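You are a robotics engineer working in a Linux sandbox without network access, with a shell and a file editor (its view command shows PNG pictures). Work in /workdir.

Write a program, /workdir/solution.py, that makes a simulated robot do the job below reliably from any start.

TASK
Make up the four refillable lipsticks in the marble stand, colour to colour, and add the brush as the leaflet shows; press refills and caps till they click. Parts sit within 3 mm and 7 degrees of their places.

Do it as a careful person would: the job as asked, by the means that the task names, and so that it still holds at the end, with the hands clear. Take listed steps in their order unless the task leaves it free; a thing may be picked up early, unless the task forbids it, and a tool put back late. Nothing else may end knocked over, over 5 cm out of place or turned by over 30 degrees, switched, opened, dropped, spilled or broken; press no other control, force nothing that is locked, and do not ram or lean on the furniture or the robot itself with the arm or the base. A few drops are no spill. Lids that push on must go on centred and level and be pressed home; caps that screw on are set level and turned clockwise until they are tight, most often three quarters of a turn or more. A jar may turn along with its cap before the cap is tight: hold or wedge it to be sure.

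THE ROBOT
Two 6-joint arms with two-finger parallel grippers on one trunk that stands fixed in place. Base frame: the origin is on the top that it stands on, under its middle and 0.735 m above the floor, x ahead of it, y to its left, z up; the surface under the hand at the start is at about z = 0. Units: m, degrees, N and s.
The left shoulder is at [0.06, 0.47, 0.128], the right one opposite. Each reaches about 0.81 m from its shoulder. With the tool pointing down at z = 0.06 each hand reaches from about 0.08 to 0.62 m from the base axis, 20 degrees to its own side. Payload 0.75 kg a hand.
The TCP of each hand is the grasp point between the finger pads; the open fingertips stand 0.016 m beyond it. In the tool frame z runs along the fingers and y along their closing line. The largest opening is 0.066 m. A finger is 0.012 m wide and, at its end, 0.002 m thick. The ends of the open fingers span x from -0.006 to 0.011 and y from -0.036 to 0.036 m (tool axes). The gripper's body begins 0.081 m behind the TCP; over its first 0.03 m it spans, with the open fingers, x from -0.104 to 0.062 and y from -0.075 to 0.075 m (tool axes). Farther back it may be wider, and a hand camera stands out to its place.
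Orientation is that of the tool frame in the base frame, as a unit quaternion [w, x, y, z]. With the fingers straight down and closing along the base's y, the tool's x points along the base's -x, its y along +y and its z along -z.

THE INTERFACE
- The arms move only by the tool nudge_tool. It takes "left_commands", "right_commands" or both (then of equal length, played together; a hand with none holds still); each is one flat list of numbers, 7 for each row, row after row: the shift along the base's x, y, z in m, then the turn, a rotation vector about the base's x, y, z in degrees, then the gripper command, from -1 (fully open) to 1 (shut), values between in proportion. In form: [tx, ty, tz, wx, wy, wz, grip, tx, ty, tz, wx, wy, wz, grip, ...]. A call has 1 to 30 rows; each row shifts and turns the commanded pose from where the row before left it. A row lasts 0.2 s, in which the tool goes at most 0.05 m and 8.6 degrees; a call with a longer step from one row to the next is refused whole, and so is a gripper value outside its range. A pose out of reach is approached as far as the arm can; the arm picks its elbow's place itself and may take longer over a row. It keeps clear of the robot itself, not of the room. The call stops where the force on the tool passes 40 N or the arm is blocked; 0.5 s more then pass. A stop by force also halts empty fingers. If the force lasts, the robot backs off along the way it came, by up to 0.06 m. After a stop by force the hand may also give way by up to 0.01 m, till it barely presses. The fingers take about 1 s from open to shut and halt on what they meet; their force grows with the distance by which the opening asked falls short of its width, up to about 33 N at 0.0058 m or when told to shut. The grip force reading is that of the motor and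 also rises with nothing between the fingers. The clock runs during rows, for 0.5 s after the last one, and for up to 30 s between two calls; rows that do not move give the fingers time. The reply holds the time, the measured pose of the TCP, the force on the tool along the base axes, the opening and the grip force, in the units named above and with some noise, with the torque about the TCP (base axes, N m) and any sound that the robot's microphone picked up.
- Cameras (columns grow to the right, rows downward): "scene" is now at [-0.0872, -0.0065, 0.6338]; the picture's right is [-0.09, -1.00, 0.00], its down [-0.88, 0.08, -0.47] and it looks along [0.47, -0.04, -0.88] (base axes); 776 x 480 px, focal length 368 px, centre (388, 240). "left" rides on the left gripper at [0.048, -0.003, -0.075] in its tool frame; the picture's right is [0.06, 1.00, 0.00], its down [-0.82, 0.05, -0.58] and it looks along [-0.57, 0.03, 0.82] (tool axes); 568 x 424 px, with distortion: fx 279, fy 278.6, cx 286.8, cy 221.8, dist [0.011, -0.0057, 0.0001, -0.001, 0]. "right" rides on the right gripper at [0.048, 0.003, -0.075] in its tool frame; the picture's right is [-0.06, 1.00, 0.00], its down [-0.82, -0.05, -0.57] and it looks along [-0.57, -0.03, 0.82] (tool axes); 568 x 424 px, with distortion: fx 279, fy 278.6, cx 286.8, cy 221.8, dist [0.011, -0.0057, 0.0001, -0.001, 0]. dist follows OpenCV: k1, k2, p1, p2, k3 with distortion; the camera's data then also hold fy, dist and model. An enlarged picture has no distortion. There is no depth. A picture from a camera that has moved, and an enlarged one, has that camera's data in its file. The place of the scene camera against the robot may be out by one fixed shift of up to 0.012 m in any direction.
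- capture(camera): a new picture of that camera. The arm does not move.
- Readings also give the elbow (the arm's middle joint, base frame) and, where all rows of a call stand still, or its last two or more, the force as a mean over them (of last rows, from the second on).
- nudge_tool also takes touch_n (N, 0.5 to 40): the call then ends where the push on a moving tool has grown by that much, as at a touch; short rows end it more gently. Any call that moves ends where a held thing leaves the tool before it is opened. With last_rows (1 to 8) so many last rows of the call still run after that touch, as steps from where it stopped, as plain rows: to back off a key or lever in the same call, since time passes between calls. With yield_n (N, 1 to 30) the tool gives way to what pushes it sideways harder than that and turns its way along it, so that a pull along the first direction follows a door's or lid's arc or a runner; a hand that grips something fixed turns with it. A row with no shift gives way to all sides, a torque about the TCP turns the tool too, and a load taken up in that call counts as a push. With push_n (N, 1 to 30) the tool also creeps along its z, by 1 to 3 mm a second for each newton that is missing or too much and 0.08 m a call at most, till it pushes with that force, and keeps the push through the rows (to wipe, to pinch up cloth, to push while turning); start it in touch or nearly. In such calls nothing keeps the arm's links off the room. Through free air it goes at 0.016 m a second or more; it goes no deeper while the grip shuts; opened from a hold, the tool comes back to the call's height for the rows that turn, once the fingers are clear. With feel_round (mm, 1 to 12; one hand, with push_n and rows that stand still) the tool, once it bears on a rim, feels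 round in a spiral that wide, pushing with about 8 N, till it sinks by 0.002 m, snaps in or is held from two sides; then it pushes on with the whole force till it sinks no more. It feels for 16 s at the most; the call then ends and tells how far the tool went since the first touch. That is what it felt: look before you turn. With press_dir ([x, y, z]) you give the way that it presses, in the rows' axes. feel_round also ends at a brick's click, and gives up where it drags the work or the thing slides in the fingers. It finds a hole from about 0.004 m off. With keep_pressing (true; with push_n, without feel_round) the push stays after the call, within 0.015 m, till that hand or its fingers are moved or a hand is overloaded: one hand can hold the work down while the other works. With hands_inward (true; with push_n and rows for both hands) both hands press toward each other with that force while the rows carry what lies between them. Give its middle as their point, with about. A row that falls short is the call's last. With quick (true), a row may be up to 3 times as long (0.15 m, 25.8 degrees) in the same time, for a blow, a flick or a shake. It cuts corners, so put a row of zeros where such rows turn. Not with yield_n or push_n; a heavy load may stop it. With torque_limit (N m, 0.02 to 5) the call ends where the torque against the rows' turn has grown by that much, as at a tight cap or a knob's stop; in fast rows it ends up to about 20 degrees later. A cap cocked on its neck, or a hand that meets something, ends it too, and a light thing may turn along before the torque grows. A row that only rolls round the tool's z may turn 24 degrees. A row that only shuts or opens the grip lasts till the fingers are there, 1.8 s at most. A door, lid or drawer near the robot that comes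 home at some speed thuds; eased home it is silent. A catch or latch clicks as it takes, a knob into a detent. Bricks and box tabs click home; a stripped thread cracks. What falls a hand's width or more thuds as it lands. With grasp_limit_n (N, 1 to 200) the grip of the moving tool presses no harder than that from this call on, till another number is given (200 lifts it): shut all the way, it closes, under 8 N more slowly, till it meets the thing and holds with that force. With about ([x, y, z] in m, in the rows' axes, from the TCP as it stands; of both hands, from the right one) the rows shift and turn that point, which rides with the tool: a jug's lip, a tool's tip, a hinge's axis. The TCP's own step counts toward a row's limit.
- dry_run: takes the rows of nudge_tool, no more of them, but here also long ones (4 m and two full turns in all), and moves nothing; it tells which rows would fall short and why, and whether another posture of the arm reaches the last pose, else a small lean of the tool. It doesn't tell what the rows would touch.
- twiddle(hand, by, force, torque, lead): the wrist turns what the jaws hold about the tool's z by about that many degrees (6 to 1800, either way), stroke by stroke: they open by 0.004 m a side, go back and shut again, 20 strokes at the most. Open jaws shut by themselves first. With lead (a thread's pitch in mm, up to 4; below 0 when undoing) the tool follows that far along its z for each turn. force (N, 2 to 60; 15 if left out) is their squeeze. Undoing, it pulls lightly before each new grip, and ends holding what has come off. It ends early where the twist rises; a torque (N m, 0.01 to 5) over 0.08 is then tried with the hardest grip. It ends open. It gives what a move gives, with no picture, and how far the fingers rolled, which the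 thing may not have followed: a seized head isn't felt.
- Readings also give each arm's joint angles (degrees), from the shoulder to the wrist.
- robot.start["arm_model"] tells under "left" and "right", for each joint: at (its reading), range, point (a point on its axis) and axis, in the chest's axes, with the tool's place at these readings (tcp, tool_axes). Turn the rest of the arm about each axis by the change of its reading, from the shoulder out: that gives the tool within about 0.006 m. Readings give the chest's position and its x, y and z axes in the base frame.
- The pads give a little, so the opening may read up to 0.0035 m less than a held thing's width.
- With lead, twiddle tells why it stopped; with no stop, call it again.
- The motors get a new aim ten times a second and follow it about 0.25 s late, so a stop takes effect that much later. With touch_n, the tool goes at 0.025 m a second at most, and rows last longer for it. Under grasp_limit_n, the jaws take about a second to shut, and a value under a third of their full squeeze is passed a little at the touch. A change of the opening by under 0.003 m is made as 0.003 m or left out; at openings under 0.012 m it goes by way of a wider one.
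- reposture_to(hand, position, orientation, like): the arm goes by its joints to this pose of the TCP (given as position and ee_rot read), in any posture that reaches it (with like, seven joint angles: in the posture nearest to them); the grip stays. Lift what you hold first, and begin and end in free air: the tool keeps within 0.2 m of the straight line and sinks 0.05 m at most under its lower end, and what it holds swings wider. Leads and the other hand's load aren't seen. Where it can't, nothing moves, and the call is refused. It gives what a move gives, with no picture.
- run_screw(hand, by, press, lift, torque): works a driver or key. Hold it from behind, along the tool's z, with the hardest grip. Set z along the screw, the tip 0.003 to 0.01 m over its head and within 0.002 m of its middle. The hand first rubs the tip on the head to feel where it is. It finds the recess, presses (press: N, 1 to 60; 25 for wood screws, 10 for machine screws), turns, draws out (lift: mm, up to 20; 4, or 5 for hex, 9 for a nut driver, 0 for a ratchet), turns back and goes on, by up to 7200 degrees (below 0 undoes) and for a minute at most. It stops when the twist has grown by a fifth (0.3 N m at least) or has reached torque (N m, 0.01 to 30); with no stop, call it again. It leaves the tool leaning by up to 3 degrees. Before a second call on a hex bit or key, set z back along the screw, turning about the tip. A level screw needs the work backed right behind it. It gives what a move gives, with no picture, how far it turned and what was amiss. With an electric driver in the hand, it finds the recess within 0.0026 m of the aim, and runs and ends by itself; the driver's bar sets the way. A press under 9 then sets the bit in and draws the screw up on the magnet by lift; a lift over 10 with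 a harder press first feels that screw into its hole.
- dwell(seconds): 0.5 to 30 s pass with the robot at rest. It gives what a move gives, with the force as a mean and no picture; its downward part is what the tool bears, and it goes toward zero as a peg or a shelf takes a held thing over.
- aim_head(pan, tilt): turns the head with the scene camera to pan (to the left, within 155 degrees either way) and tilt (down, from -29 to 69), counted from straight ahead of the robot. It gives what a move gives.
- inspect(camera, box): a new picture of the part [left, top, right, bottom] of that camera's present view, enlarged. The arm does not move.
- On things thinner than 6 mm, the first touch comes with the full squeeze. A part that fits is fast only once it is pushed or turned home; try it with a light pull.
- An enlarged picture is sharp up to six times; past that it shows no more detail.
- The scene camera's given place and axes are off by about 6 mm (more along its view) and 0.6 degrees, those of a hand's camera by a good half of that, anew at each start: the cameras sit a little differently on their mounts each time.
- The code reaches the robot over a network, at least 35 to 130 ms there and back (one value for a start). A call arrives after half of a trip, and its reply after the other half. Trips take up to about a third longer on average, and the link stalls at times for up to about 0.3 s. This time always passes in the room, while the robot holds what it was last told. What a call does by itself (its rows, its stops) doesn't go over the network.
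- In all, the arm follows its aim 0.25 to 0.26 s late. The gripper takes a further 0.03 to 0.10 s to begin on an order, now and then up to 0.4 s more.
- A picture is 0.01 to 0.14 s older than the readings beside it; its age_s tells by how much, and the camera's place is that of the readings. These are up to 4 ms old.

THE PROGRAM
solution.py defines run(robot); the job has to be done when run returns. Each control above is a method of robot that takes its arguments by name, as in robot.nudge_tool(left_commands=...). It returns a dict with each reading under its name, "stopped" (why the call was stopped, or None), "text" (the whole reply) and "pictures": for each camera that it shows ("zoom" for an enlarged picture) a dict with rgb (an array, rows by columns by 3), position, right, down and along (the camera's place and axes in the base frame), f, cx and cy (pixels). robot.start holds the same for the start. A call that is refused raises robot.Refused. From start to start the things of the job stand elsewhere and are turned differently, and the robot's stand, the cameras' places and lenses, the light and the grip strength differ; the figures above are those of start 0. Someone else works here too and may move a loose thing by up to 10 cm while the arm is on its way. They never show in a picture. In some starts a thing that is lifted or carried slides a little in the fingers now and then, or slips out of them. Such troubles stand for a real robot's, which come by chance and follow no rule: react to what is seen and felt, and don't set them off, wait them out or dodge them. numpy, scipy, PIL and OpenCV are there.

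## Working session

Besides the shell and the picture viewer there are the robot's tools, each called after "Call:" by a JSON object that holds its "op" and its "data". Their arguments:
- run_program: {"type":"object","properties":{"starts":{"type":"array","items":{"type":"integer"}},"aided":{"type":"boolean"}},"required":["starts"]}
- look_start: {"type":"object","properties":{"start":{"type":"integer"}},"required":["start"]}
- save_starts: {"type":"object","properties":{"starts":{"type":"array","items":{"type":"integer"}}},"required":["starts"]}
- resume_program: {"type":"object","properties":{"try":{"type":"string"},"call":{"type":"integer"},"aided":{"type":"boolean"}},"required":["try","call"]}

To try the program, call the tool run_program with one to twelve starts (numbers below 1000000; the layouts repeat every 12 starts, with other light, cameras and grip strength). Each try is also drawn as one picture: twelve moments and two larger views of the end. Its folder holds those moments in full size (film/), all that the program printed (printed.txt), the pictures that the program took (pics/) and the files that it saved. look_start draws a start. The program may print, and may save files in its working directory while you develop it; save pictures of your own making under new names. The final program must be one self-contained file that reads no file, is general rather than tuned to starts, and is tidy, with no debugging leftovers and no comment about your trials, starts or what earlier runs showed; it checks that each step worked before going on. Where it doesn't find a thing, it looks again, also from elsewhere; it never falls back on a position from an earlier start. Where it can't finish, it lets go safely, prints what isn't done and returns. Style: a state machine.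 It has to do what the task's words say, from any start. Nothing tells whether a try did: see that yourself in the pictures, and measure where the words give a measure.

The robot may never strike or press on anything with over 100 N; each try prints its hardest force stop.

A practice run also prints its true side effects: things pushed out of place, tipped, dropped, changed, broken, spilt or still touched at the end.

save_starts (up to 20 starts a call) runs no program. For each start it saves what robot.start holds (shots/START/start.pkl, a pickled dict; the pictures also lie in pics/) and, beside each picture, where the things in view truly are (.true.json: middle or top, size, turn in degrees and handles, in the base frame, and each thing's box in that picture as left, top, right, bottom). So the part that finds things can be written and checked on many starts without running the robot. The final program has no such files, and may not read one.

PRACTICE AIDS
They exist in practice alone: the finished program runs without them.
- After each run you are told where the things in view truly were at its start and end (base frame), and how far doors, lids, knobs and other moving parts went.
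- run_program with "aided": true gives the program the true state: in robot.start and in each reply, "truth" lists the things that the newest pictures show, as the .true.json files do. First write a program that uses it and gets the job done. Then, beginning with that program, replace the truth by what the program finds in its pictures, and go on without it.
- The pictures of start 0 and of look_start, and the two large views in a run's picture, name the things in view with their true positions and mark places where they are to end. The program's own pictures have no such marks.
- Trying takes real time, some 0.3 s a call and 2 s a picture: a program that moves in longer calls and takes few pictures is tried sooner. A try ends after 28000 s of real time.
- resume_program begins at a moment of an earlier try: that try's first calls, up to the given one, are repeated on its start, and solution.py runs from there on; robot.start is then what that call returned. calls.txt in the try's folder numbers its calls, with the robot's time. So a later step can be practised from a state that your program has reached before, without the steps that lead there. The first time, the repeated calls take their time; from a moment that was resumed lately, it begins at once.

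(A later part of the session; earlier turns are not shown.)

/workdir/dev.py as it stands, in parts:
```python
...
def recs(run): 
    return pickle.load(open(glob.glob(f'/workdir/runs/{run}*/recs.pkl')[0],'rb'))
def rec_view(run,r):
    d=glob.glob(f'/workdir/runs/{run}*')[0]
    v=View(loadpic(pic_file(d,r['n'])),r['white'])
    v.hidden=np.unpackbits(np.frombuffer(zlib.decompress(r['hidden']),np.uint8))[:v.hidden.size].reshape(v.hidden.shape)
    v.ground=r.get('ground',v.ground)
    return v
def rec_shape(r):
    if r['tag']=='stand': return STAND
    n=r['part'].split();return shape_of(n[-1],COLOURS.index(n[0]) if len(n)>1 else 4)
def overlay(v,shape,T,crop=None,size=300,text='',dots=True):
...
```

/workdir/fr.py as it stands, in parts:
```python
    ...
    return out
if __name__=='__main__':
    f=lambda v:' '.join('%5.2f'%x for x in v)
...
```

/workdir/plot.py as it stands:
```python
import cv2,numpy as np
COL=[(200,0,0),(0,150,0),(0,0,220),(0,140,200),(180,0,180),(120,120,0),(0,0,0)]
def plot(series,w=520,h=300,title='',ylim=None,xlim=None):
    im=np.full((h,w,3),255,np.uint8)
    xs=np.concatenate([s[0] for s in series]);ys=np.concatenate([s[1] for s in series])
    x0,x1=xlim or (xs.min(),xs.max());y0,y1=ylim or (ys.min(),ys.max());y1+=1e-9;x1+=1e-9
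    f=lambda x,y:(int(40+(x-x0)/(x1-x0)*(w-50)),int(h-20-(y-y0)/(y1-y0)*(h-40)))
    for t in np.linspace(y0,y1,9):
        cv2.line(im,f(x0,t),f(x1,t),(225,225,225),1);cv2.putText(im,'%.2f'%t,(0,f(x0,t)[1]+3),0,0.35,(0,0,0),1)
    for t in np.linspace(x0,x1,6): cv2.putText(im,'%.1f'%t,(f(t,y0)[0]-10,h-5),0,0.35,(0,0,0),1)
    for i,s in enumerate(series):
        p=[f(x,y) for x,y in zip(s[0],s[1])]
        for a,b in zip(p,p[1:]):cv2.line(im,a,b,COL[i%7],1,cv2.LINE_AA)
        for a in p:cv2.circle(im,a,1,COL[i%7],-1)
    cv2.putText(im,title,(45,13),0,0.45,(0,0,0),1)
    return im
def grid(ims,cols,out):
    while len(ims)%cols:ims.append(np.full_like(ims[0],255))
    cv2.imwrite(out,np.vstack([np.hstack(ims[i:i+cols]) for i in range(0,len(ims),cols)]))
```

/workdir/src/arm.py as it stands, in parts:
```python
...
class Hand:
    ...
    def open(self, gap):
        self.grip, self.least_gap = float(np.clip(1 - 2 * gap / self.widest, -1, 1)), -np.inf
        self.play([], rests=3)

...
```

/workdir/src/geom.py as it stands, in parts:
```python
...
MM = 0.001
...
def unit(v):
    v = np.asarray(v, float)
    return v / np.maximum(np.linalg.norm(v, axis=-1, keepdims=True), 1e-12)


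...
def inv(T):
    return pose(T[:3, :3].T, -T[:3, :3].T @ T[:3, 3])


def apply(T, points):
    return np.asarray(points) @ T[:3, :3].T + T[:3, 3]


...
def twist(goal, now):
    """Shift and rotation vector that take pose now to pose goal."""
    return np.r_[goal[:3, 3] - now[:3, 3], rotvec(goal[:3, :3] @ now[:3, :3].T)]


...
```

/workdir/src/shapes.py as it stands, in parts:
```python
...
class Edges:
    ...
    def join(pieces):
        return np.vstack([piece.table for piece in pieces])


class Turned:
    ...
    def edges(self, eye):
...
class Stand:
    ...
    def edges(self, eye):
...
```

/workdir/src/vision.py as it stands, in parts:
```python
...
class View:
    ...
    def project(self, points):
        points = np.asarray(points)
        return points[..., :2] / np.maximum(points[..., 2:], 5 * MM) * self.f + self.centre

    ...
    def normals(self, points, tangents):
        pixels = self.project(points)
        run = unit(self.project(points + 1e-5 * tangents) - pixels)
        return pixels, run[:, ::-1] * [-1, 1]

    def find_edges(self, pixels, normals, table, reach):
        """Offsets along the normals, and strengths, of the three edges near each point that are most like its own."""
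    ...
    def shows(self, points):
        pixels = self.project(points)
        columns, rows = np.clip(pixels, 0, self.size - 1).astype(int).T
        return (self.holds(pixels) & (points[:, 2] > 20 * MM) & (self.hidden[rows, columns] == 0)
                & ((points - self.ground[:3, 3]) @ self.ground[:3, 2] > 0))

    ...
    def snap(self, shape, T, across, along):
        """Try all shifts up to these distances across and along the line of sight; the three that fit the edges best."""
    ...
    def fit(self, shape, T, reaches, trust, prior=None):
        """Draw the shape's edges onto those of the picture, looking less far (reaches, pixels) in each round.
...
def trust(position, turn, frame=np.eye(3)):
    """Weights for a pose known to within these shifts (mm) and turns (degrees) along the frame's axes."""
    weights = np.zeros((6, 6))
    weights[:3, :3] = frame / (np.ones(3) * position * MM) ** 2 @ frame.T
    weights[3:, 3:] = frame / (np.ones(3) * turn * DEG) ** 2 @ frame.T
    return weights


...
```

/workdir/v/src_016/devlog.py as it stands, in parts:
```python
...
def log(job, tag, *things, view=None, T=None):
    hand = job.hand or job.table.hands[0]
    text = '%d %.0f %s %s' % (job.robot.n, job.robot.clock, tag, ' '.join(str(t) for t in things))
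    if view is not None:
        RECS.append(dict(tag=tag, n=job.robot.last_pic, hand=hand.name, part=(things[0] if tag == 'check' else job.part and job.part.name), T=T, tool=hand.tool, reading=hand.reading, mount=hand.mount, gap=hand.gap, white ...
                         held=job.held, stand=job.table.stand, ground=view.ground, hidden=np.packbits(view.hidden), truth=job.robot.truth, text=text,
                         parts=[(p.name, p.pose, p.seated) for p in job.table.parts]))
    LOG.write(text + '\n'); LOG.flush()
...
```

View /workdir/v/m.png

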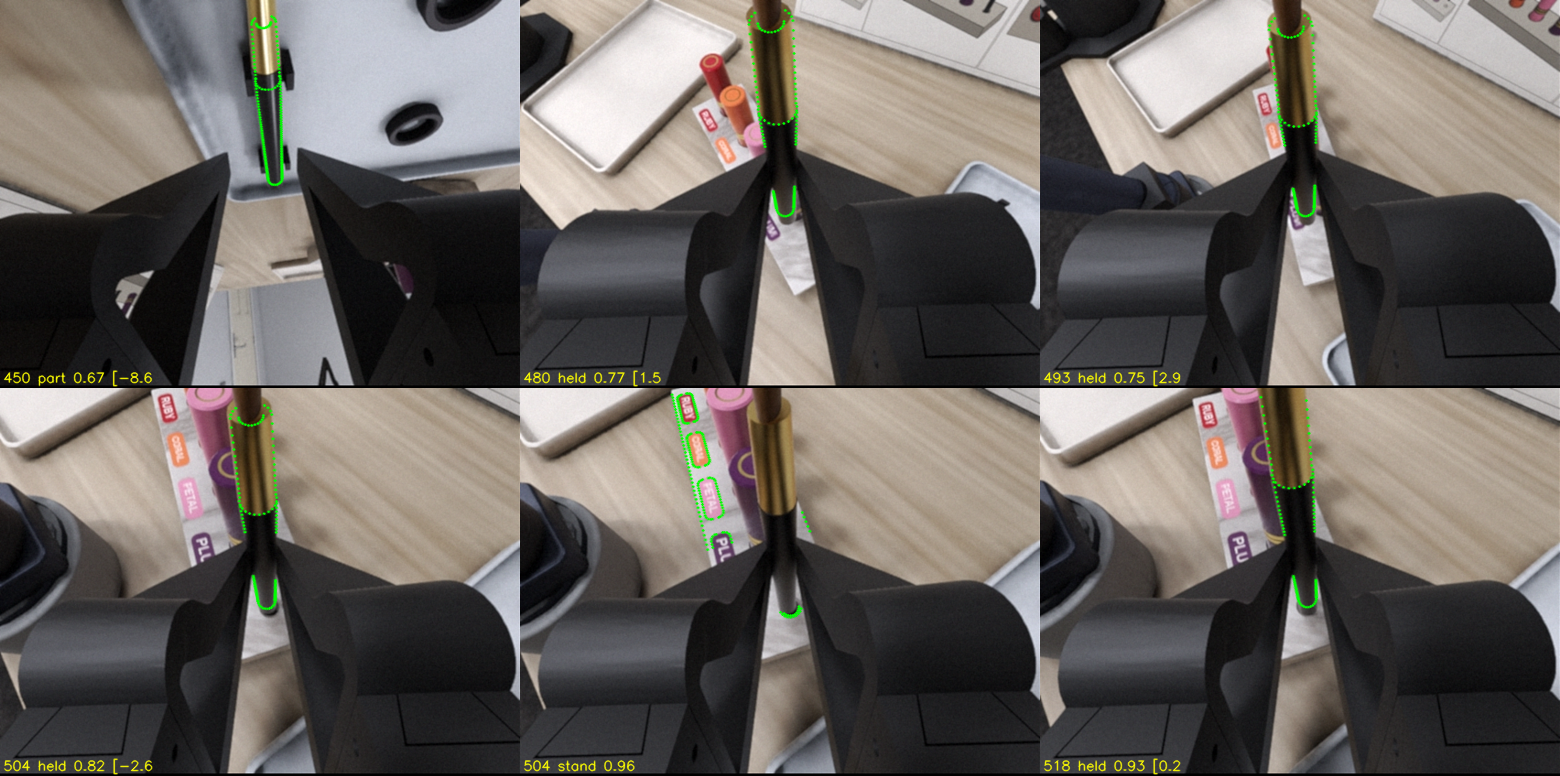

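```bash
cd /workdir && cat src/vision.py
```

```text
# ---------------------------------------------------------------- pictures

def ramp(x, middle, width):
    return np.clip((x - middle) / width + 0.5, 0, 1)


def band(x, low, high, width):
    return ramp(x, low, width) * ramp(-x, -high, width)


def tint_of(rgb):
    return 300 * rgb / (np.linalg.norm(rgb, axis=-1, keepdims=True) + 30)


def likeness(table, change, tint):
    """How much changes of colour and of tint (point, place, channel) look like each point's expected edge."""
    return (np.einsum("nmc,nc->nm", tint, table[:, 6:9]) + table[:, 9:10] * change.sum(2) / np.sqrt(3)
            + table[:, 10:11] * np.linalg.norm(change, axis=2))


class View:
    """One picture with its lens. Poses handed to it are in the camera's frame."""

    def __init__(self, picture, white=(1, 1, 1)):
        self.rgb = picture["rgb"]
        self.size = np.array(self.rgb.shape[1::-1])
        self.image = cv2.GaussianBlur(self.rgb / np.float32(white), (0, 0), 0.7)
        self.hidden = np.zeros(self.rgb.shape[:2], np.uint8)
        self.ground = shift(10 * Z) @ pose(rot(np.pi * X), 0)      # edges under this frame's x-y plane are ignored
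        self.f, self.centre = picture["f"], np.array([picture["cx"], picture["cy"]]) - 0.5
        axes = np.array([picture[k] for k in ("right", "down", "along")]).T
        self.given = pose(Rotation.from_matrix(axes).as_matrix(), picture["position"])
        hue, vivid, value = cv2.split(cv2.cvtColor(self.image / 255, cv2.COLOR_RGB2HSV))
        hue = (hue + 180) % 360 - 180
        lit = ramp(vivid * value, 0.02, 0.02)
        self.maps = [band(hue, -12, 6, 6) * ramp(vivid, 0.48, 0.16) * lit,
                     band(hue, 6, 28, 6) * ramp(vivid, 0.4, 0.12) * lit,
                     band(hue, -40, -11, 6) * band(vivid, 0.15, 0.75, 0.1) * lit,
                     band(hue, -95, -40, 8) * ramp(vivid, 0.22, 0.14) * lit * ramp(-value, -0.65, 0.2),
                     band(hue, 34, 62, 6) * ramp(vivid, 0.3, 0.12) * lit,
                     ramp(-value, -0.24, 0.1)]

    def project(self, points):
        points = np.asarray(points)
        return points[..., :2] / np.maximum(points[..., 2:], 5 * MM) * self.f + self.centre

    def rays(self, pixels):
        flat = (np.asarray(pixels, float) - self.centre) / self.f
        return np.concatenate([flat, np.ones_like(flat[..., :1])], -1)

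    def holds(self, pixels, margin=4):
        return ((pixels > margin) & (pixels < self.size - 1 - margin)).all(-1)

    def normals(self, points, tangents):
        pixels = self.project(points)
        run = unit(self.project(points + 1e-5 * tangents) - pixels)
        return pixels, run[:, ::-1] * [-1, 1]

    def find_edges(self, pixels, normals, table, reach):
        """Offsets along the normals, and strengths, of the three edges near each point that are most like its own."""
        steps = np.arange(-reach - 3, reach + 3.01, 0.5)
        line = pixels[:, None] + steps[:, None] * normals[:, None]
        aside = normals[:, None, ::-1] * [-1.3, 1.3]
        profile = sum(cv2.remap(self.image, np.float32(line + k * aside), None, cv2.INTER_LINEAR,
                                borderMode=cv2.BORDER_REPLICATE) for k in (-1, 0, 1)) / 3
        change, tint = (2 * gaussian_filter1d(p, 1.4, axis=1, order=1) for p in (profile, tint_of(profile)))
        strength, slope = gaussian_filter1d(likeness(table, change, tint), 1, axis=1)[:, 1:-1], np.linalg.norm(change, axis=2)
        before, here, after = slope[:, :-2], slope[:, 1:-1], slope[:, 2:]
        peaks = strength * ((here > before) & (here >= after) & (strength > 1) & (np.abs(steps[1:-1]) <= reach))
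        best = np.argsort(-peaks, axis=1)[:, :3]
        before, here, after, peaks = (np.take_along_axis(a, best, 1) for a in (before, here, after, peaks))
        return steps[1:-1][best] + 0.25 * (before - after) / np.minimum(before - 2 * here + after, -1e-3), peaks

    def paint(self, shape, T, pixels):
        back = inv(T)
        return shape.paint(back[:3, 3], self.rays(pixels) @ back[:3, :3].T)

    def match(self, shape, T, radius):
        """Slide the shape's colours over the picture by up to radius (m). Returns their best overlap and that pose."""
        middle = apply(T, shape.middle)
        if middle[2] < 20 * MM:
            return 0.0, T
        per_mm = self.f * MM / middle[2]
        step = max(1, round(0.9 * per_mm))
        rim, reach = int(np.ceil(2.5 * per_mm / step)), int(np.ceil(radius / MM * per_mm / step))
        corners, cells = self.project(apply(T, shape.box)) / step, self.size // step
        low = np.maximum(corners.min(0).astype(int) - rim, -reach)
        high = np.minimum(corners.max(0).astype(int) + rim + 2, cells + reach)
        if (high - low).min() < 3:
            return 0.0, T
        grid = np.stack(np.meshgrid(*map(np.arange, low, high)), -1)
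        painted = self.paint(shape, T, (grid + 0.5) * step - 0.5)
        around = cv2.dilate(np.float32(painted != NOTHING), np.ones((2 * rim + 1, 2 * rim + 1))) * (painted != SHEEN)
        start, stop = np.clip(low - reach, 0, cells), np.clip(high + reach, 0, cells)
        if (stop - start).min() < 1:
            return 0.0, T
        pad = list(zip(start - low + reach, high + reach - stop))[::-1]
        overlap, total, weights = 0, 1e-3, [np.float32(painted == m) for m in shape.shown]
        for material, wanted in zip(shape.shown, weights):
            cut = self.maps[material][start[1] * step:stop[1] * step, start[0] * step:stop[0] * step]
            seen = np.pad(cv2.resize(cut, tuple(stop - start), interpolation=cv2.INTER_AREA), pad)
            share = 1 / np.sqrt(wanted.sum() + 0.05 * around.sum() + 1)
            overlap += 2 * share * cv2.matchTemplate(seen, wanted, cv2.TM_CCORR)
            total += share * (cv2.matchTemplate(seen, around, cv2.TM_CCORR) + wanted.sum())
        _, score, _, best = cv2.minMaxLoc(overlap / total)
        return score, shift(np.r_[(np.array(best) - reach) * step * middle[2] / self.f, 0]) @ T

    def purity(self, shape, T):
        """How much of the colour seen where the shape should be coloured is the right one."""
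        corners = self.project(apply(T, shape.box))
        low, high = np.clip([corners.min(0), corners.max(0)], 0, self.size - 1).astype(int)
        columns, rows = (v.ravel() for v in np.meshgrid(*(np.arange(a, b + 1, 3) for a, b in zip(low, high))))
        painted = self.paint(shape, T, np.c_[columns, rows])
        seen = np.array([layer[rows, columns] for layer in self.maps[:GOLD]]) * (painted < GOLD)
        return float(((seen * (painted == np.arange(GOLD)[:, None])).sum() + 2) / (seen.sum() + 2))

    def hide(self, bodies):
        """From now on ignore edges behind these convex bodies, each given by its points."""
        self.hidden = np.zeros_like(self.hidden)
        for points in bodies:
            if points[:, 2].max() > 10 * MM:
                hull = cv2.convexHull(np.int32(np.clip(self.project(points), -5000, 5000)))
                cv2.fillConvexPoly(self.hidden, hull, 1)
                cv2.polylines(self.hidden, [hull], True, 1, 7)

    def shows(self, points):
        pixels = self.project(points)
        columns, rows = np.clip(pixels, 0, self.size - 1).astype(int).T
        return (self.holds(pixels) & (points[:, 2] > 20 * MM) & (self.hidden[rows, columns] == 0)
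                & ((points - self.ground[:3, 3]) @ self.ground[:3, 2] > 0))

    def erase(self, points, materials, margin):
        """Take these materials out of the picture within a margin (m) of a convex body, given by its points."""
        if points[:, 2].min() > 10 * MM:
            hull = cv2.convexHull(np.int32(np.clip(self.project(points), -5000, 5000)))
            for material in materials:
                cv2.fillConvexPoly(self.maps[material], hull, 0)
                cv2.polylines(self.maps[material], [hull], True, 0, int(2 * margin * self.f / points[:, 2].mean()) + 1)

    def search(self, shape, guesses, radius):
        """The best match over several guesses at the pose."""
        _, T = likeliest(self.match(shape, T, radius) for T in guesses)
        return self.match(shape, T, min(radius, 5 * MM))

    def snap(self, shape, T, across, along):
        """Try all shifts up to these distances across and along the line of sight; the three that fit the edges best."""
        table, middle = shape.edges(inv(T)[:3, 3]), apply(T, shape.middle)
        table = table[self.shows(apply(T, table[:, :3]))]
        points = apply(T, table[:, :3])
        if len(points) < 20 or middle[2] < 20 * MM:
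            return [T]
        normals = self.normals(points, table[:, 3:6] @ T[:3, :3].T)[1][:, None]
        cell = max(0.6 * MM, 1.2 * middle[2] / self.f)
        blur = 0.6 * cell * self.f / middle[2]
        grid = np.array(np.meshgrid(*(np.arange(-round(r / d), round(r / d) + 1) * d for r, d in
                                      ((across, cell), (across, cell), (along, 4 * cell))), indexing="ij"))
        shifts = grid.reshape(3, -1).T @ np.array([X, Y, unit(middle)])
        pixels, image = self.project(points[:, None] + shifts), cv2.GaussianBlur(self.image, (0, 0), blur)
        a, b = ([cv2.remap(layer, np.float32(pixels + k * blur * normals), None, cv2.INTER_LINEAR,
                           borderMode=cv2.BORDER_REPLICATE) for layer in (image, tint_of(image))] for k in (-1, 1))
        strength = likeness(table, b[0] - a[0], b[1] - a[1])
        score = (strength / (np.abs(strength) + 25)).sum(0).reshape(grid.shape[1:])
        peaks = (score * (score == maximum_filter(score, 3))).ravel()
        return [shift(shifts[k]) @ T for k in np.argsort(-peaks)[:3]]

    def locate(self, shape, T, across, along, trust, prior=None):
        """The shape's exact pose near T, and the share of its edges that are seen there."""
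        scale, prior = self.f * MM / max(apply(T, shape.middle)[2], 30 * MM), T if prior is None else prior
        reaches = np.array([1.2, 0.8, 0.5, 0.25]) * scale + 2
        return max((self.fit(shape, start, reaches, trust, prior)
                    for start in self.snap(shape, T, across, along)), key=lambda found: found[1])

    def fit(self, shape, T, reaches, trust, prior=None):
        """Draw the shape's edges onto those of the picture, looking less far (reaches, pixels) in each round.

        trust (6 x 6) holds the pose to the prior, as a shift of the shape's middle and a turn about it.
        Returns the pose and the share of edges that fit."""
        prior, share = T if prior is None else prior, 0.0
        for reach in reaches:
            table = shape.edges(inv(T)[:3, 3])
            points, pivot = apply(T, table[:, :3]), apply(T, shape.middle)
            pixels, normals = self.normals(points, table[:, 3:6] @ T[:3, :3].T)
            use = self.shows(points)
            if use.sum() < 20:
                return T, 0.0
            table, points, pixels, normals = table[use], points[use], pixels[use], normals[use]
            offsets, strength = self.find_edges(pixels, normals, table, reach)
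            pull = np.c_[normals, -(normals * (pixels - self.centre)).sum(1) / self.f] * self.f / points[:, 2:]
            J = np.c_[pull, np.cross(points - pivot, pull)]
            merit = strength / (strength + 5) * np.sqrt(strength / (strength.max(1, keepdims=True) + 1e-6))
            drift = np.r_[pivot - apply(prior, shape.middle), twist(T, prior)[3:]]
            step = np.zeros(6)
            for spread in np.geomspace(0.6 * reach, max(0.55, 0.15 * reach), 7):
                likely = merit * np.exp(-0.5 * ((offsets - (J @ step)[:, None]) / spread) ** 2)
                likely /= likely.sum(1, keepdims=True) + 0.15
                weight = 0.25 / spread ** 2
                step = np.linalg.solve(weight * (J.T * likely.sum(1)) @ J + trust,
                                       weight * J.T @ (likely * offsets).sum(1) - trust @ drift)
            T, share = nudged(T, step, pivot), float(np.mean(likely.sum(1) > 0.4))
            self.trace = pixels + normals * (J @ step)[:, None], likely.sum(1)  #DEV
        return T, share


def trust(position, turn, frame=np.eye(3)):
    """Weights for a pose known to within these shifts (mm) and turns (degrees) along the frame's axes."""
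    weights = np.zeros((6, 6))
    weights[:3, :3] = frame / (np.ones(3) * position * MM) ** 2 @ frame.T
    weights[3:, 3:] = frame / (np.ones(3) * turn * DEG) ** 2 @ frame.T
    return weights


def find_fingers(view, tool, gap):
    """The tool's pose in its camera's frame, from the fingertips in the picture."""
    fingers = Fingers(gap)
    table = fingers.edges()
    bright = cv2.GaussianBlur(np.log(view.image.mean(2) + 15), (0, 0), 2)
    shifts = np.array(list(itertools.product(np.arange(-12, 12.1, 0.8), np.arange(-12, 12.1, 0.8),
                                             np.arange(-14, 14.1, 2)))) * MM
    points = apply(tool, table[::2, :3])
    normals = view.normals(points, table[::2, 3:6] @ tool[:3, :3].T)[1]
    pixels = np.float32(view.project(points + shifts[:, None]))
    outside, inside = (cv2.remap(bright, pixels + np.float32(k * normals), None, cv2.INTER_LINEAR,
                                 borderMode=cv2.BORDER_REPLICATE) for k in (4, -4))
    start = shift(shifts[np.clip(outside - inside, -0.6, 0.6).sum(1).argmax()]) @ tool
    return view.fit(fingers, start, (7, 4, 2.5), trust(10, 0.3), prior=tool)


def find_stand(view, T, radius):
    """The stand near pose T, by its edges or, if they don't fit within a centimetre, by its labels within the radius.
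    Returns its pose and how well it fits, from 0 to 1."""
    middle, weights = apply(T, STAND.middle), trust(30, 5)
    reaches = np.array([2.5, 1.5, 0.8, 0.3, 0]) * view.f * MM / max(middle[2], 80 * MM) + 2

    def fitted(start):
        found, share = view.fit(STAND, start, reaches, weights)
        return found, share * view.purity(STAND, found)

    best = max(map(fitted, [T] + view.snap(STAND, T, 8 * MM, 6 * MM)), key=lambda found: found[1])
    if best[1] < 0.6:
        guesses = [nudged(T, np.r_[depth * radius * unit(middle), spin * DEG * T[:3, 2]], middle)
                   for spin in (-7, -3.5, 0, 3.5, 7) for depth in (-0.5, -0.25, 0, 0.25, 0.5)]
        best = max(best, fitted(view.search(STAND, guesses, radius)[1]), key=lambda found: found[1])
    return best
```

```bash
cd /workdir && export OMP_NUM_THREADS=1 && cat > br.py <<'E'
from dev import *
# crops of the brush with / without dots
want=[('018_start1',450,'p'),('018_start1',465,'r'),('018_start1',569,'r'),('018_start3',449,'p'),('018_start3',473,'c'),('018_start0',513,'c'),('018_start9',562,'r'),('018_start9',548,'h')]
ims=[]
for run,n,t in want:
    for r in recs(run):
        if r['n']==n and r['tag'][0]==t and 'brush' in (r['part'] or ''):
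            v=rec_view(run,r); ims.append(overlay(v,rec_shape(r),r['T'],420,390,f'{run} {n}'))
grid(ims,4,'v/m.png')
r=[r for r in recs('018_start1') if r['n']==504][0]
print([t for t in r['truth'] if 'brush' in t['name']])
E
python3 br.py
```

```text
[{'name': 'short lip brush', 'centre': [0.109, -0.119, 0.098], 'size': [0.01, 0.01, 0.126], 'yaw': -141.0, 'tilt': 2, 'foot_top_z': [0.035, 0.161]}]
```

View /workdir/v/m.png

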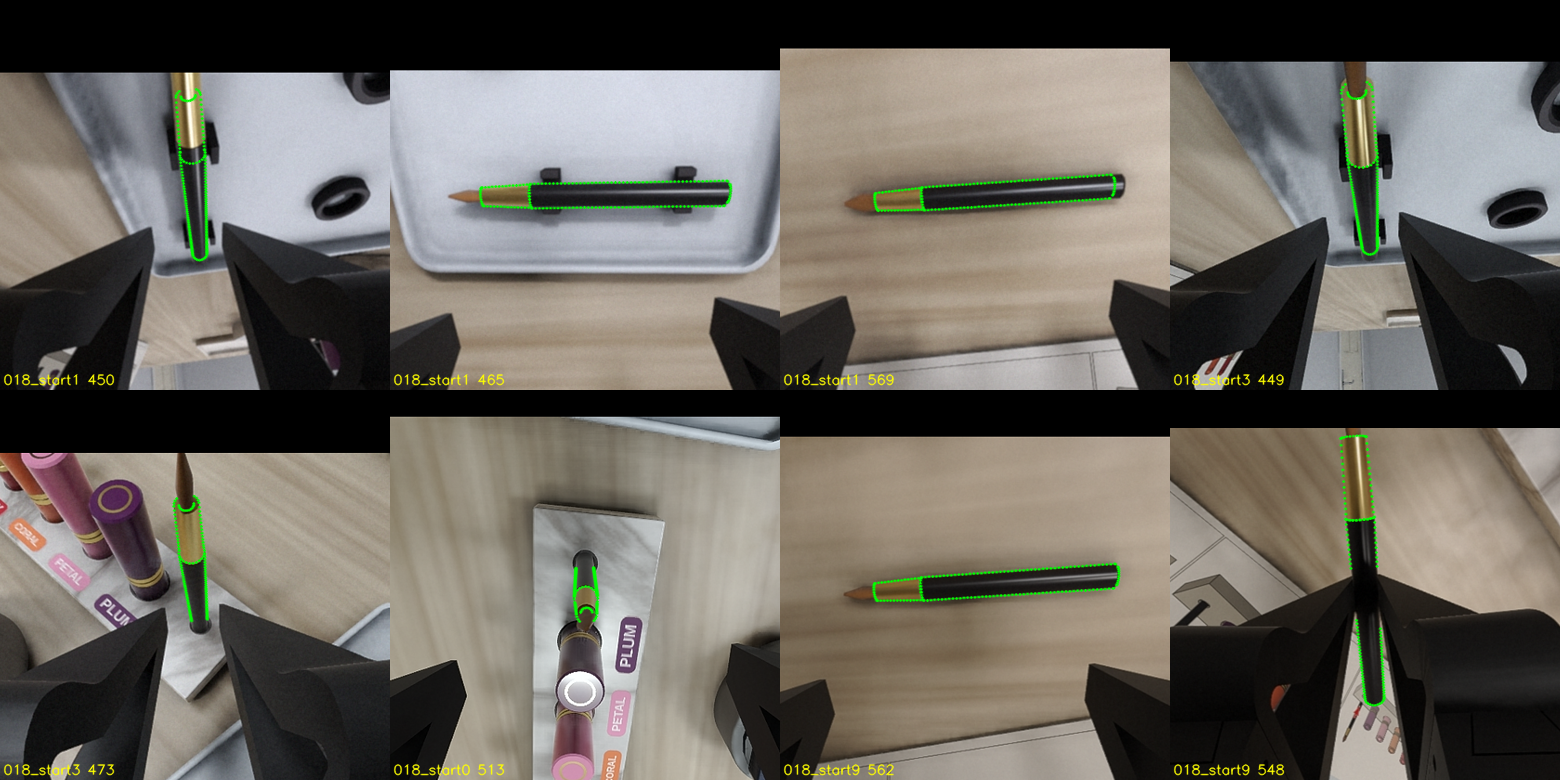

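```bash
cd /workdir && cat > st.py <<'E'
import sys,re,glob
# per-part summary of runs
for d in sorted(sum((glob.glob(f'/workdir/runs/{a}*') for a in sys.argv[1:]),[])):
    try: L=[l.rstrip('\n') for l in open(d+'/log.txt')]
    except OSError: continue
    out=[];cur=None
    for l in L:
        w=l.split()
        if len(w)<3: continue
        if w[2]=='plan':
            name=' '.join(w[3:w.index('cost')])
            cur=dict(name=name,t=float(w[1]),n=w[0],ev=[],c=0,f=0,pressed='');out.append(cur)
        if cur is None: continue
        if w[2]=='corrected': cur['c']+=1
        if w[2]=='foot': cur['f']+=1
        if w[2] in('BLOCKED','UPSET','back_out','withdraw','reconsider','lay_aside','set_down','survey','examine','STAND','gone'): cur['ev'].append(w[2]+'@'+w[0])
        if w[2]=='pressed': cur['pressed']+=' %s%s'%(w[-2],'c' if w[-1]=='True' else '')
    print(d.split('/')[-1], 'end', L[-1].split()[:2])
    print('   '+' | '.join('%s f%d c%d%s'%(''.join(x[:3] for x in p['name'].split()),p['f'],p['c'],p['pressed']) for p in out))
    for p in out:
        if p['ev']: print('      ',p['name'],p['n'],' '.join(p['ev'][:14]))
E
python3 st.py 018_
```

```text
018_start0 end ['519', '735']
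   plucas f2 c1 9.8 | petcas f2 c2 8.8 | corcas f2 c3 5.3 | rubcas f2 c4 7.8 | rubref f2 c0 15.5c | corref f2 c0 15.5c | petref f2 c0 18.9c | pluref f3 c1 17.8c | plucap f2 c4 8.9c | petcap f2 c2 9.6c | corcap f2 c2 16.6c | rubcap f2 c5 12.6c | bru f6 c11 6.5
       brush 433 BLOCKED@466 BLOCKED@469 back_out@469 BLOCKED@481 BLOCKED@484 back_out@484 examine@508
018_start1 end ['680', '1018']
   plucas f2 c1 5.6 | petcas f2 c6 7.1 | corcas f2 c0 8.5 | rubcas f2 c1 7.9 | rubref f2 c4 14.1c | corref f2 c5 7.1c | petref f2 c4 12.2c | pluref f2 c6 15.4c | plucap f2 c0 5.7c | petcap f2 c1 19.3c | corcap f2 c14 5.3c | rubcap f2 c1 10.1c | bru f0 c0 | bru f9 c12 | bru f0 c0 | bru f0 c0 | bru f0 c0 | bru f0 c0
       brush 442 UPSET@454 survey@455 examine@462
       brush 465 reconsider@480 withdraw@487 STAND@493 withdraw@493 BLOCKED@509 BLOCKED@512 back_out@512 BLOCKED@527 BLOCKED@530 back_out@530 BLOCKED@552 UPSET@555 withdraw@555 lay_aside@555
       brush 569 UPSET@580 survey@581 examine@588
       brush 591 UPSET@602 survey@603 examine@610 survey@613 examine@619
       brush 622 UPSET@633 survey@634 examine@641
       brush 644 UPSET@656 survey@657 examine@664 survey@667
018_start3 end ['481', '694']
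   plucas f2 c3 7.3 | petcas f6 c2 9.9 | corcas f2 c1 9.1 | rubcas f2 c0 6.1 | rubref f2 c0 17.3c | corref f2 c4 14.0c | petref f2 c3 20.1c | pluref f2 c0 18.6c | plucap f2 c1 17.4c | petcap f2 c1 14.8c | corcap f2 c2 16.3c | rubcap f2 c1 18.0c | bru f2 c1 9.2
       petal case 46 withdraw@67
       plum cap 296 BLOCKED@321
018_start9 end ['693', '1067']
   plucas f2 c1 11.3 | petcas f3 c1 5.6 | corcas f2 c1 10.7 | rubcas f2 c10 10.2 | rubref f2 c2 14.7c | corref f2 c1 14.4c | petref f2 c0 17.3c | pluref f3 c5 14.3c | plucap f2 c2 13.5c | petcap f3 c1 4.0c | corcap f2 c2 10.3c | rubcap f2 c1 13.3c | bru f13 c7 | bru f0 c0 | bru f4 c13 7.3 | bru f4 c15 8.3
       petal cap 333 BLOCKED@358
       brush 435 BLOCKED@467 BLOCKED@470 back_out@470 BLOCKED@490 BLOCKED@493 back_out@493 BLOCKED@501 BLOCKED@504 back_out@504 BLOCKED@514 back_out@516 UPSET@521 withdraw@521 lay_aside@521
       brush 536 set_down@548 examine@558
       brush 562 STAND@581 examine@625
```

```bash
cd /workdir && export OMP_NUM_THREADS=1 && cat > br2.py <<'E'
from dev import *
# big crops around the ferrule and foot
def crop(run,n,t,z,size=130,out=390,dots=False):
    r=[r for r in recs(run) if r['n']==n and r['tag'][0]==t and 'brush' in (r['part'] or '')][0]
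    v=rec_view(run,r);m=v.project(apply(r['T'],z*MM*Z));s=out/size
    M=np.array([[s,0,out/2-m[0]*s],[0,s,out/2-m[1]*s]])
    im=cv2.warpAffine(np.uint8(255*(v.rgb[...,::-1]/255.)**0.7),M,(out,out),flags=cv2.INTER_CUBIC)
    sh=rec_shape(r);t=sh.edges(inv(r['T'])[:3,3]);p=apply(r['T'],t[:,:3])
    for q in v.project(p[v.shows(p)])*s+M[:,2]: cv2.circle(im,tuple(int(x) for x in np.round(q*16)),12,(0,255,0),-1,cv2.LINE_AA,4)
    return im
ims=[crop('018_start9',548,'h',100,150),crop('018_start9',562,'r',105,110),crop('018_start1',504,'h',103,170),crop('018_start3',473,'c',103,130),
     crop('018_start9',548,'h',0,60),crop('018_start9',562,'r',0,60),crop('018_start1',504,'h',0,70),crop('018_start3',461,'h',0,70)]
grid(ims,4,'v/m.png')
E
python3 br2.py
```

```text
(no output)
```

View /workdir/v/m.png

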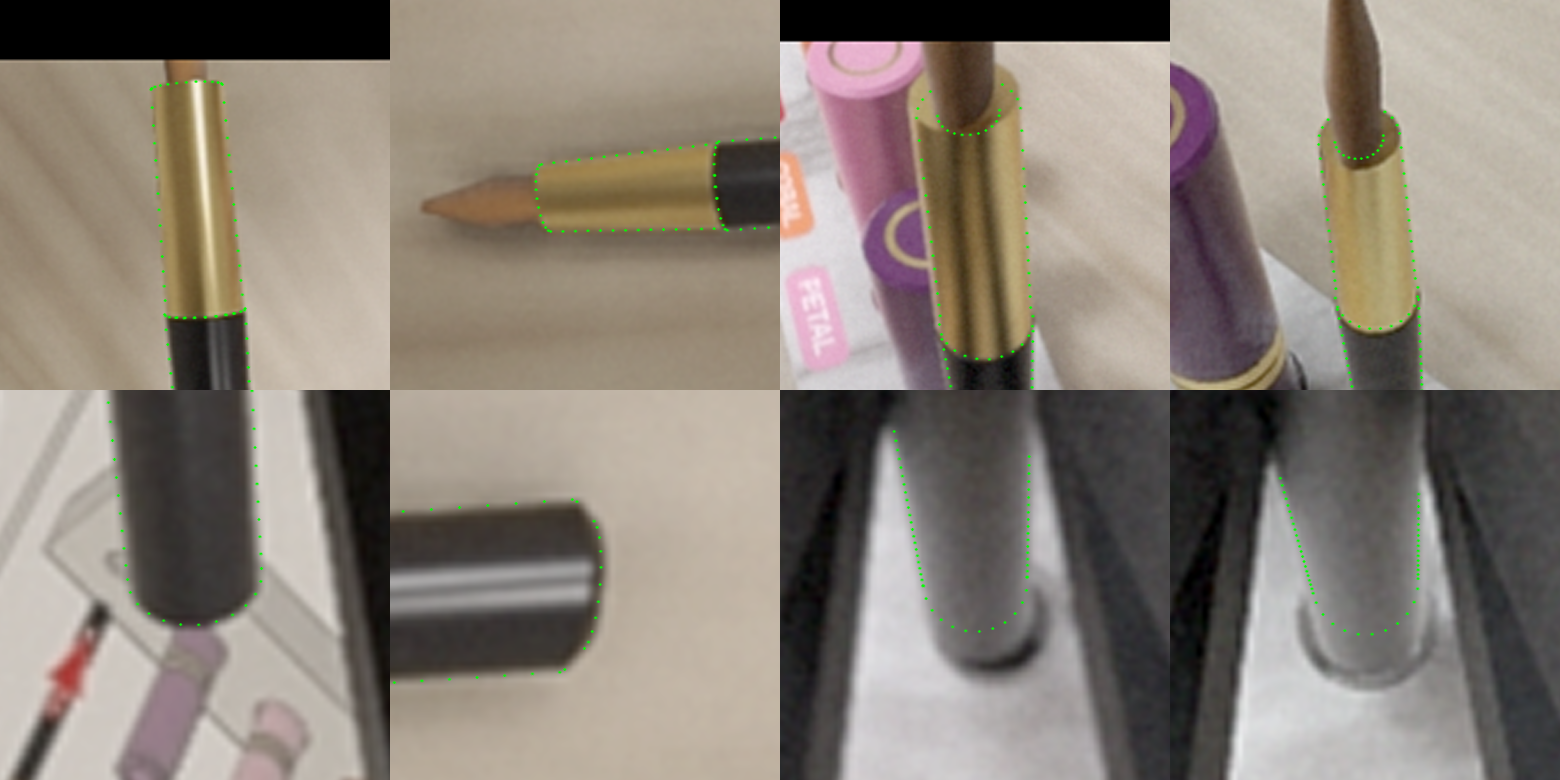

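```bash
cd /workdir && export OMP_NUM_THREADS=1 && cat > br3.py <<'E'
from dev import *
def crop(run,r,z,size=70,out=195,T=None):
    T=r['T'] if T is None else T
    v=rec_view(run,r);m=v.project(apply(T,z*MM*Z));s=out/size
    M=np.array([[s,0,out/2-m[0]*s],[0,s,out/2-m[1]*s]])
    im=cv2.warpAffine(np.uint8(255*(v.rgb[...,::-1]/255.)**0.8),M,(out,out),flags=cv2.INTER_CUBIC)
    sh=rec_shape(r);t=sh.edges(inv(T)[:3,3]);p=apply(T,t[:,:3])
    for q in v.project(p[v.shows(p)])*s+M[:,2]: cv2.circle(im,tuple(int(x) for x in np.round(q*16)),8,(0,255,0),-1,cv2.LINE_AA,4)
    cv2.putText(im,f"{run[-1]} {r['n']}",(3,out-5),0,0.45,(0,255,255),1,cv2.LINE_AA)
    return im
if __name__=='__main__':
    ims=[crop(run,r,0) for run in ('018_start0','018_start1','018_start3','018_start9') for r in recs(run) if r['tag']=='held' and r['part']=='brush']
    print(len(ims));grid(ims[:40],8,'v/m.png')
E
python3 br3.py
```

```text
51
```

View /workdir/v/m.png

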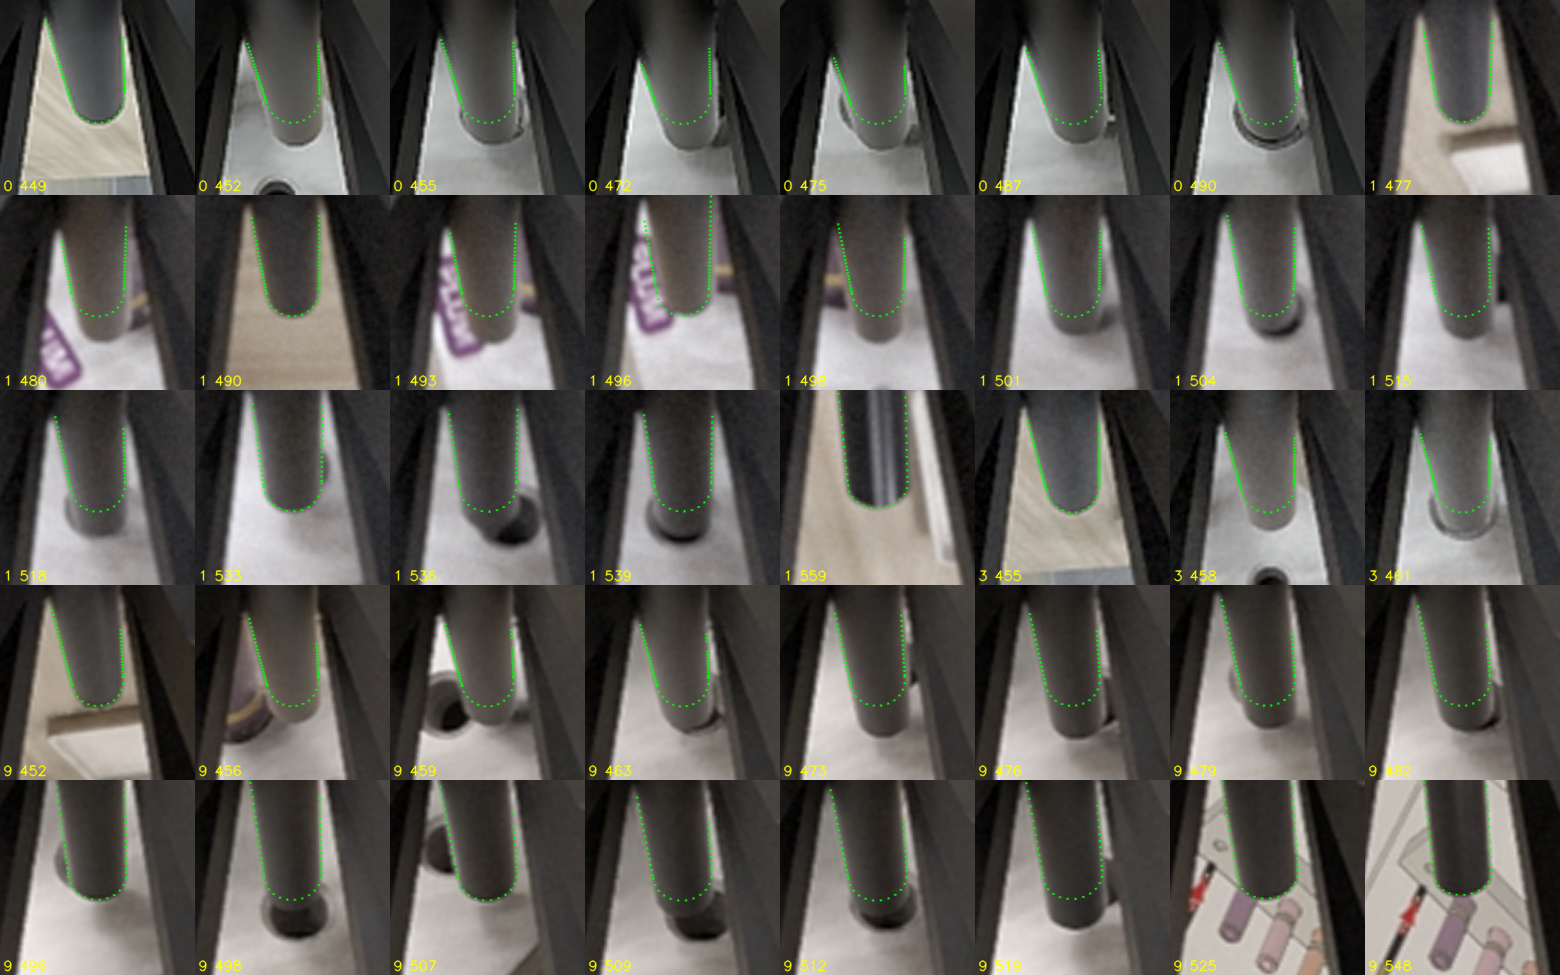

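```bash
cd /workdir && export OMP_NUM_THREADS=1 && cat > br4.py <<'E'
from dev import *
run='018_start0';R=[r for r in recs(run) if r['tag']=='held' and r['part']=='brush']
r=R[1];v=rec_view(run,r);sh=rec_shape(r);T=R[0]['T'];frame=r['mount'][:3,:3]
def resid(T,reach=6):
    t=sh.edges(inv(T)[:3,3]);p=apply(T,t[:,:3]);u=v.shows(p);t,p=t[u],p[u]
    px,n=v.normals(p,t[:,3:6]@T[:3,:3].T);o,s=v.find_edges(px,n,t,reach)
    out=unit(px-v.project(apply(T,t[:,:3]*[0,0,1])));sg=np.sign((out*n).sum(1))
    g={}
    for k in range(len(t)):
        fl=abs(t[k,5])>0.5
        key=('flank',int(t[k,2]/MM//22)*22,int(np.sign(px[k,0]-v.project(apply(T,t[k,:3]*[0,0,1]))[0]))) if fl else ('circ',round(np.hypot(*t[k,:2])/MM,1),round(t[k,2]/MM,1))
        g.setdefault(key,[]).append((o[k,0]*sg[k],s[k,0]))
    for k in sorted(g): a=np.array(g[k]);print('  ',k,len(a),'med %.2f sd %.2f str %.1f'%(np.median(a[:,0]),a[:,0].std(),np.median(a[:,1])))
print('at previous pose');resid(T)
for s in v.snap(sh,T,3*MM,6*MM):
    scale=v.f*MM/apply(T,sh.middle)[2]
    F,share=v.fit(sh,s,np.array([1.2,.8,.5,.25])*scale+2,trust([5,1,5],[1,3,1],frame),T)
    print(twist(s,T)/U,twist(F,T)/U,share)
F,share=v.fit(sh,T,np.array([1.2,.8,.5,.25])*scale+2,trust([5,1,5],[1,3,1],frame),T);print('direct',twist(F,T)/U,share)
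print('at logged');resid(r['T'])
E
python3 br4.py
```

```text
at previous pose
   ('circ', np.float64(2.3), np.float64(110.0)) 13 med 1.67 sd 30.54 str 9.2
   ('circ', np.float64(3.8), np.float64(110.0)) 6 med -0.14 sd 0.19 str 26.4
   ('circ', np.float64(3.9), np.float64(110.0)) 2 med -0.11 sd 0.20 str 25.2
   ('circ', np.float64(5.0), np.float64(1.2)) 11 med 0.14 sd 0.43 str 50.1
   ('circ', np.float64(5.0), np.float64(87.7)) 13 med 0.09 sd 1.74 str 22.6
   ('flank', 0, -1) 12 med -1.75 sd 0.15 str 18.1
   ('flank', 0, 1) 12 med -0.61 sd 0.30 str 34.1
   ('flank', 22, -1) 12 med -1.11 sd 0.56 str 23.6
   ('flank', 22, 1) 7 med -1.04 sd 0.08 str 23.1
   ('flank', 44, -1) 2 med -0.77 sd 0.12 str 34.0
   ('flank', 66, -1) 4 med -0.61 sd 1.66 str 39.1
   ('flank', 66, 1) 5 med 0.12 sd 0.20 str 64.5
   ('flank', 88, -1) 12 med -0.67 sd 1.43 str 21.4
   ('flank', 88, 1) 12 med 0.15 sd 0.05 str 27.2
[-0.05 -0.3   2.38  0.    0.    0.  ] [ 0.36 -0.26  1.75  0.31  0.14 -0.06] 0.788135593220339
[-0.71 -3.6   4.76  0.    0.    0.  ] [-0.52 -3.82  0.67  2.51 -0.37 -0.03] 0.8050847457627118
[2.84 0.89 7.14 0.   0.   0.  ] [ 0.13  1.05  9.6  -0.75 -1.41  0.51] 0.45
direct [ 0.42 -0.12  0.19 -0.    0.22 -0.07] 0.7815126050420168
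at logged
   ('circ', np.float64(2.3), np.float64(110.0)) 13 med 0.58 sd 3.33 str 7.2
   ('circ', np.float64(3.8), np.float64(110.0)) 7 med 3.78 sd 2.18 str 19.8
   ('circ', np.float64(3.9), np.float64(110.0)) 1 med 1.53 sd 0.00 str 29.6
   ('circ', np.float64(5.0), np.float64(1.2)) 11 med 0.43 sd 38.23 str 14.7
   ('circ', np.float64(5.0), np.float64(87.7)) 13 med -0.23 sd 1.62 str 23.4
   ('flank', 0, -1) 12 med -0.46 sd 0.11 str 18.5
   ('flank', 0, 1) 12 med -0.06 sd 0.05 str 22.4
   ('flank', 22, -1) 10 med 0.62 sd 0.22 str 38.8
   ('flank', 22, 1) 6 med -0.63 sd 0.27 str 20.2
   ('flank', 66, -1) 5 med 0.00 sd 1.65 str 40.0
   ('flank', 66, 1) 6 med 0.41 sd 0.15 str 64.3
   ('flank', 88, -1) 12 med -0.60 sd 1.35 str 21.8
   ('flank', 88, 1) 12 med 0.11 sd 0.08 str 27.7
```

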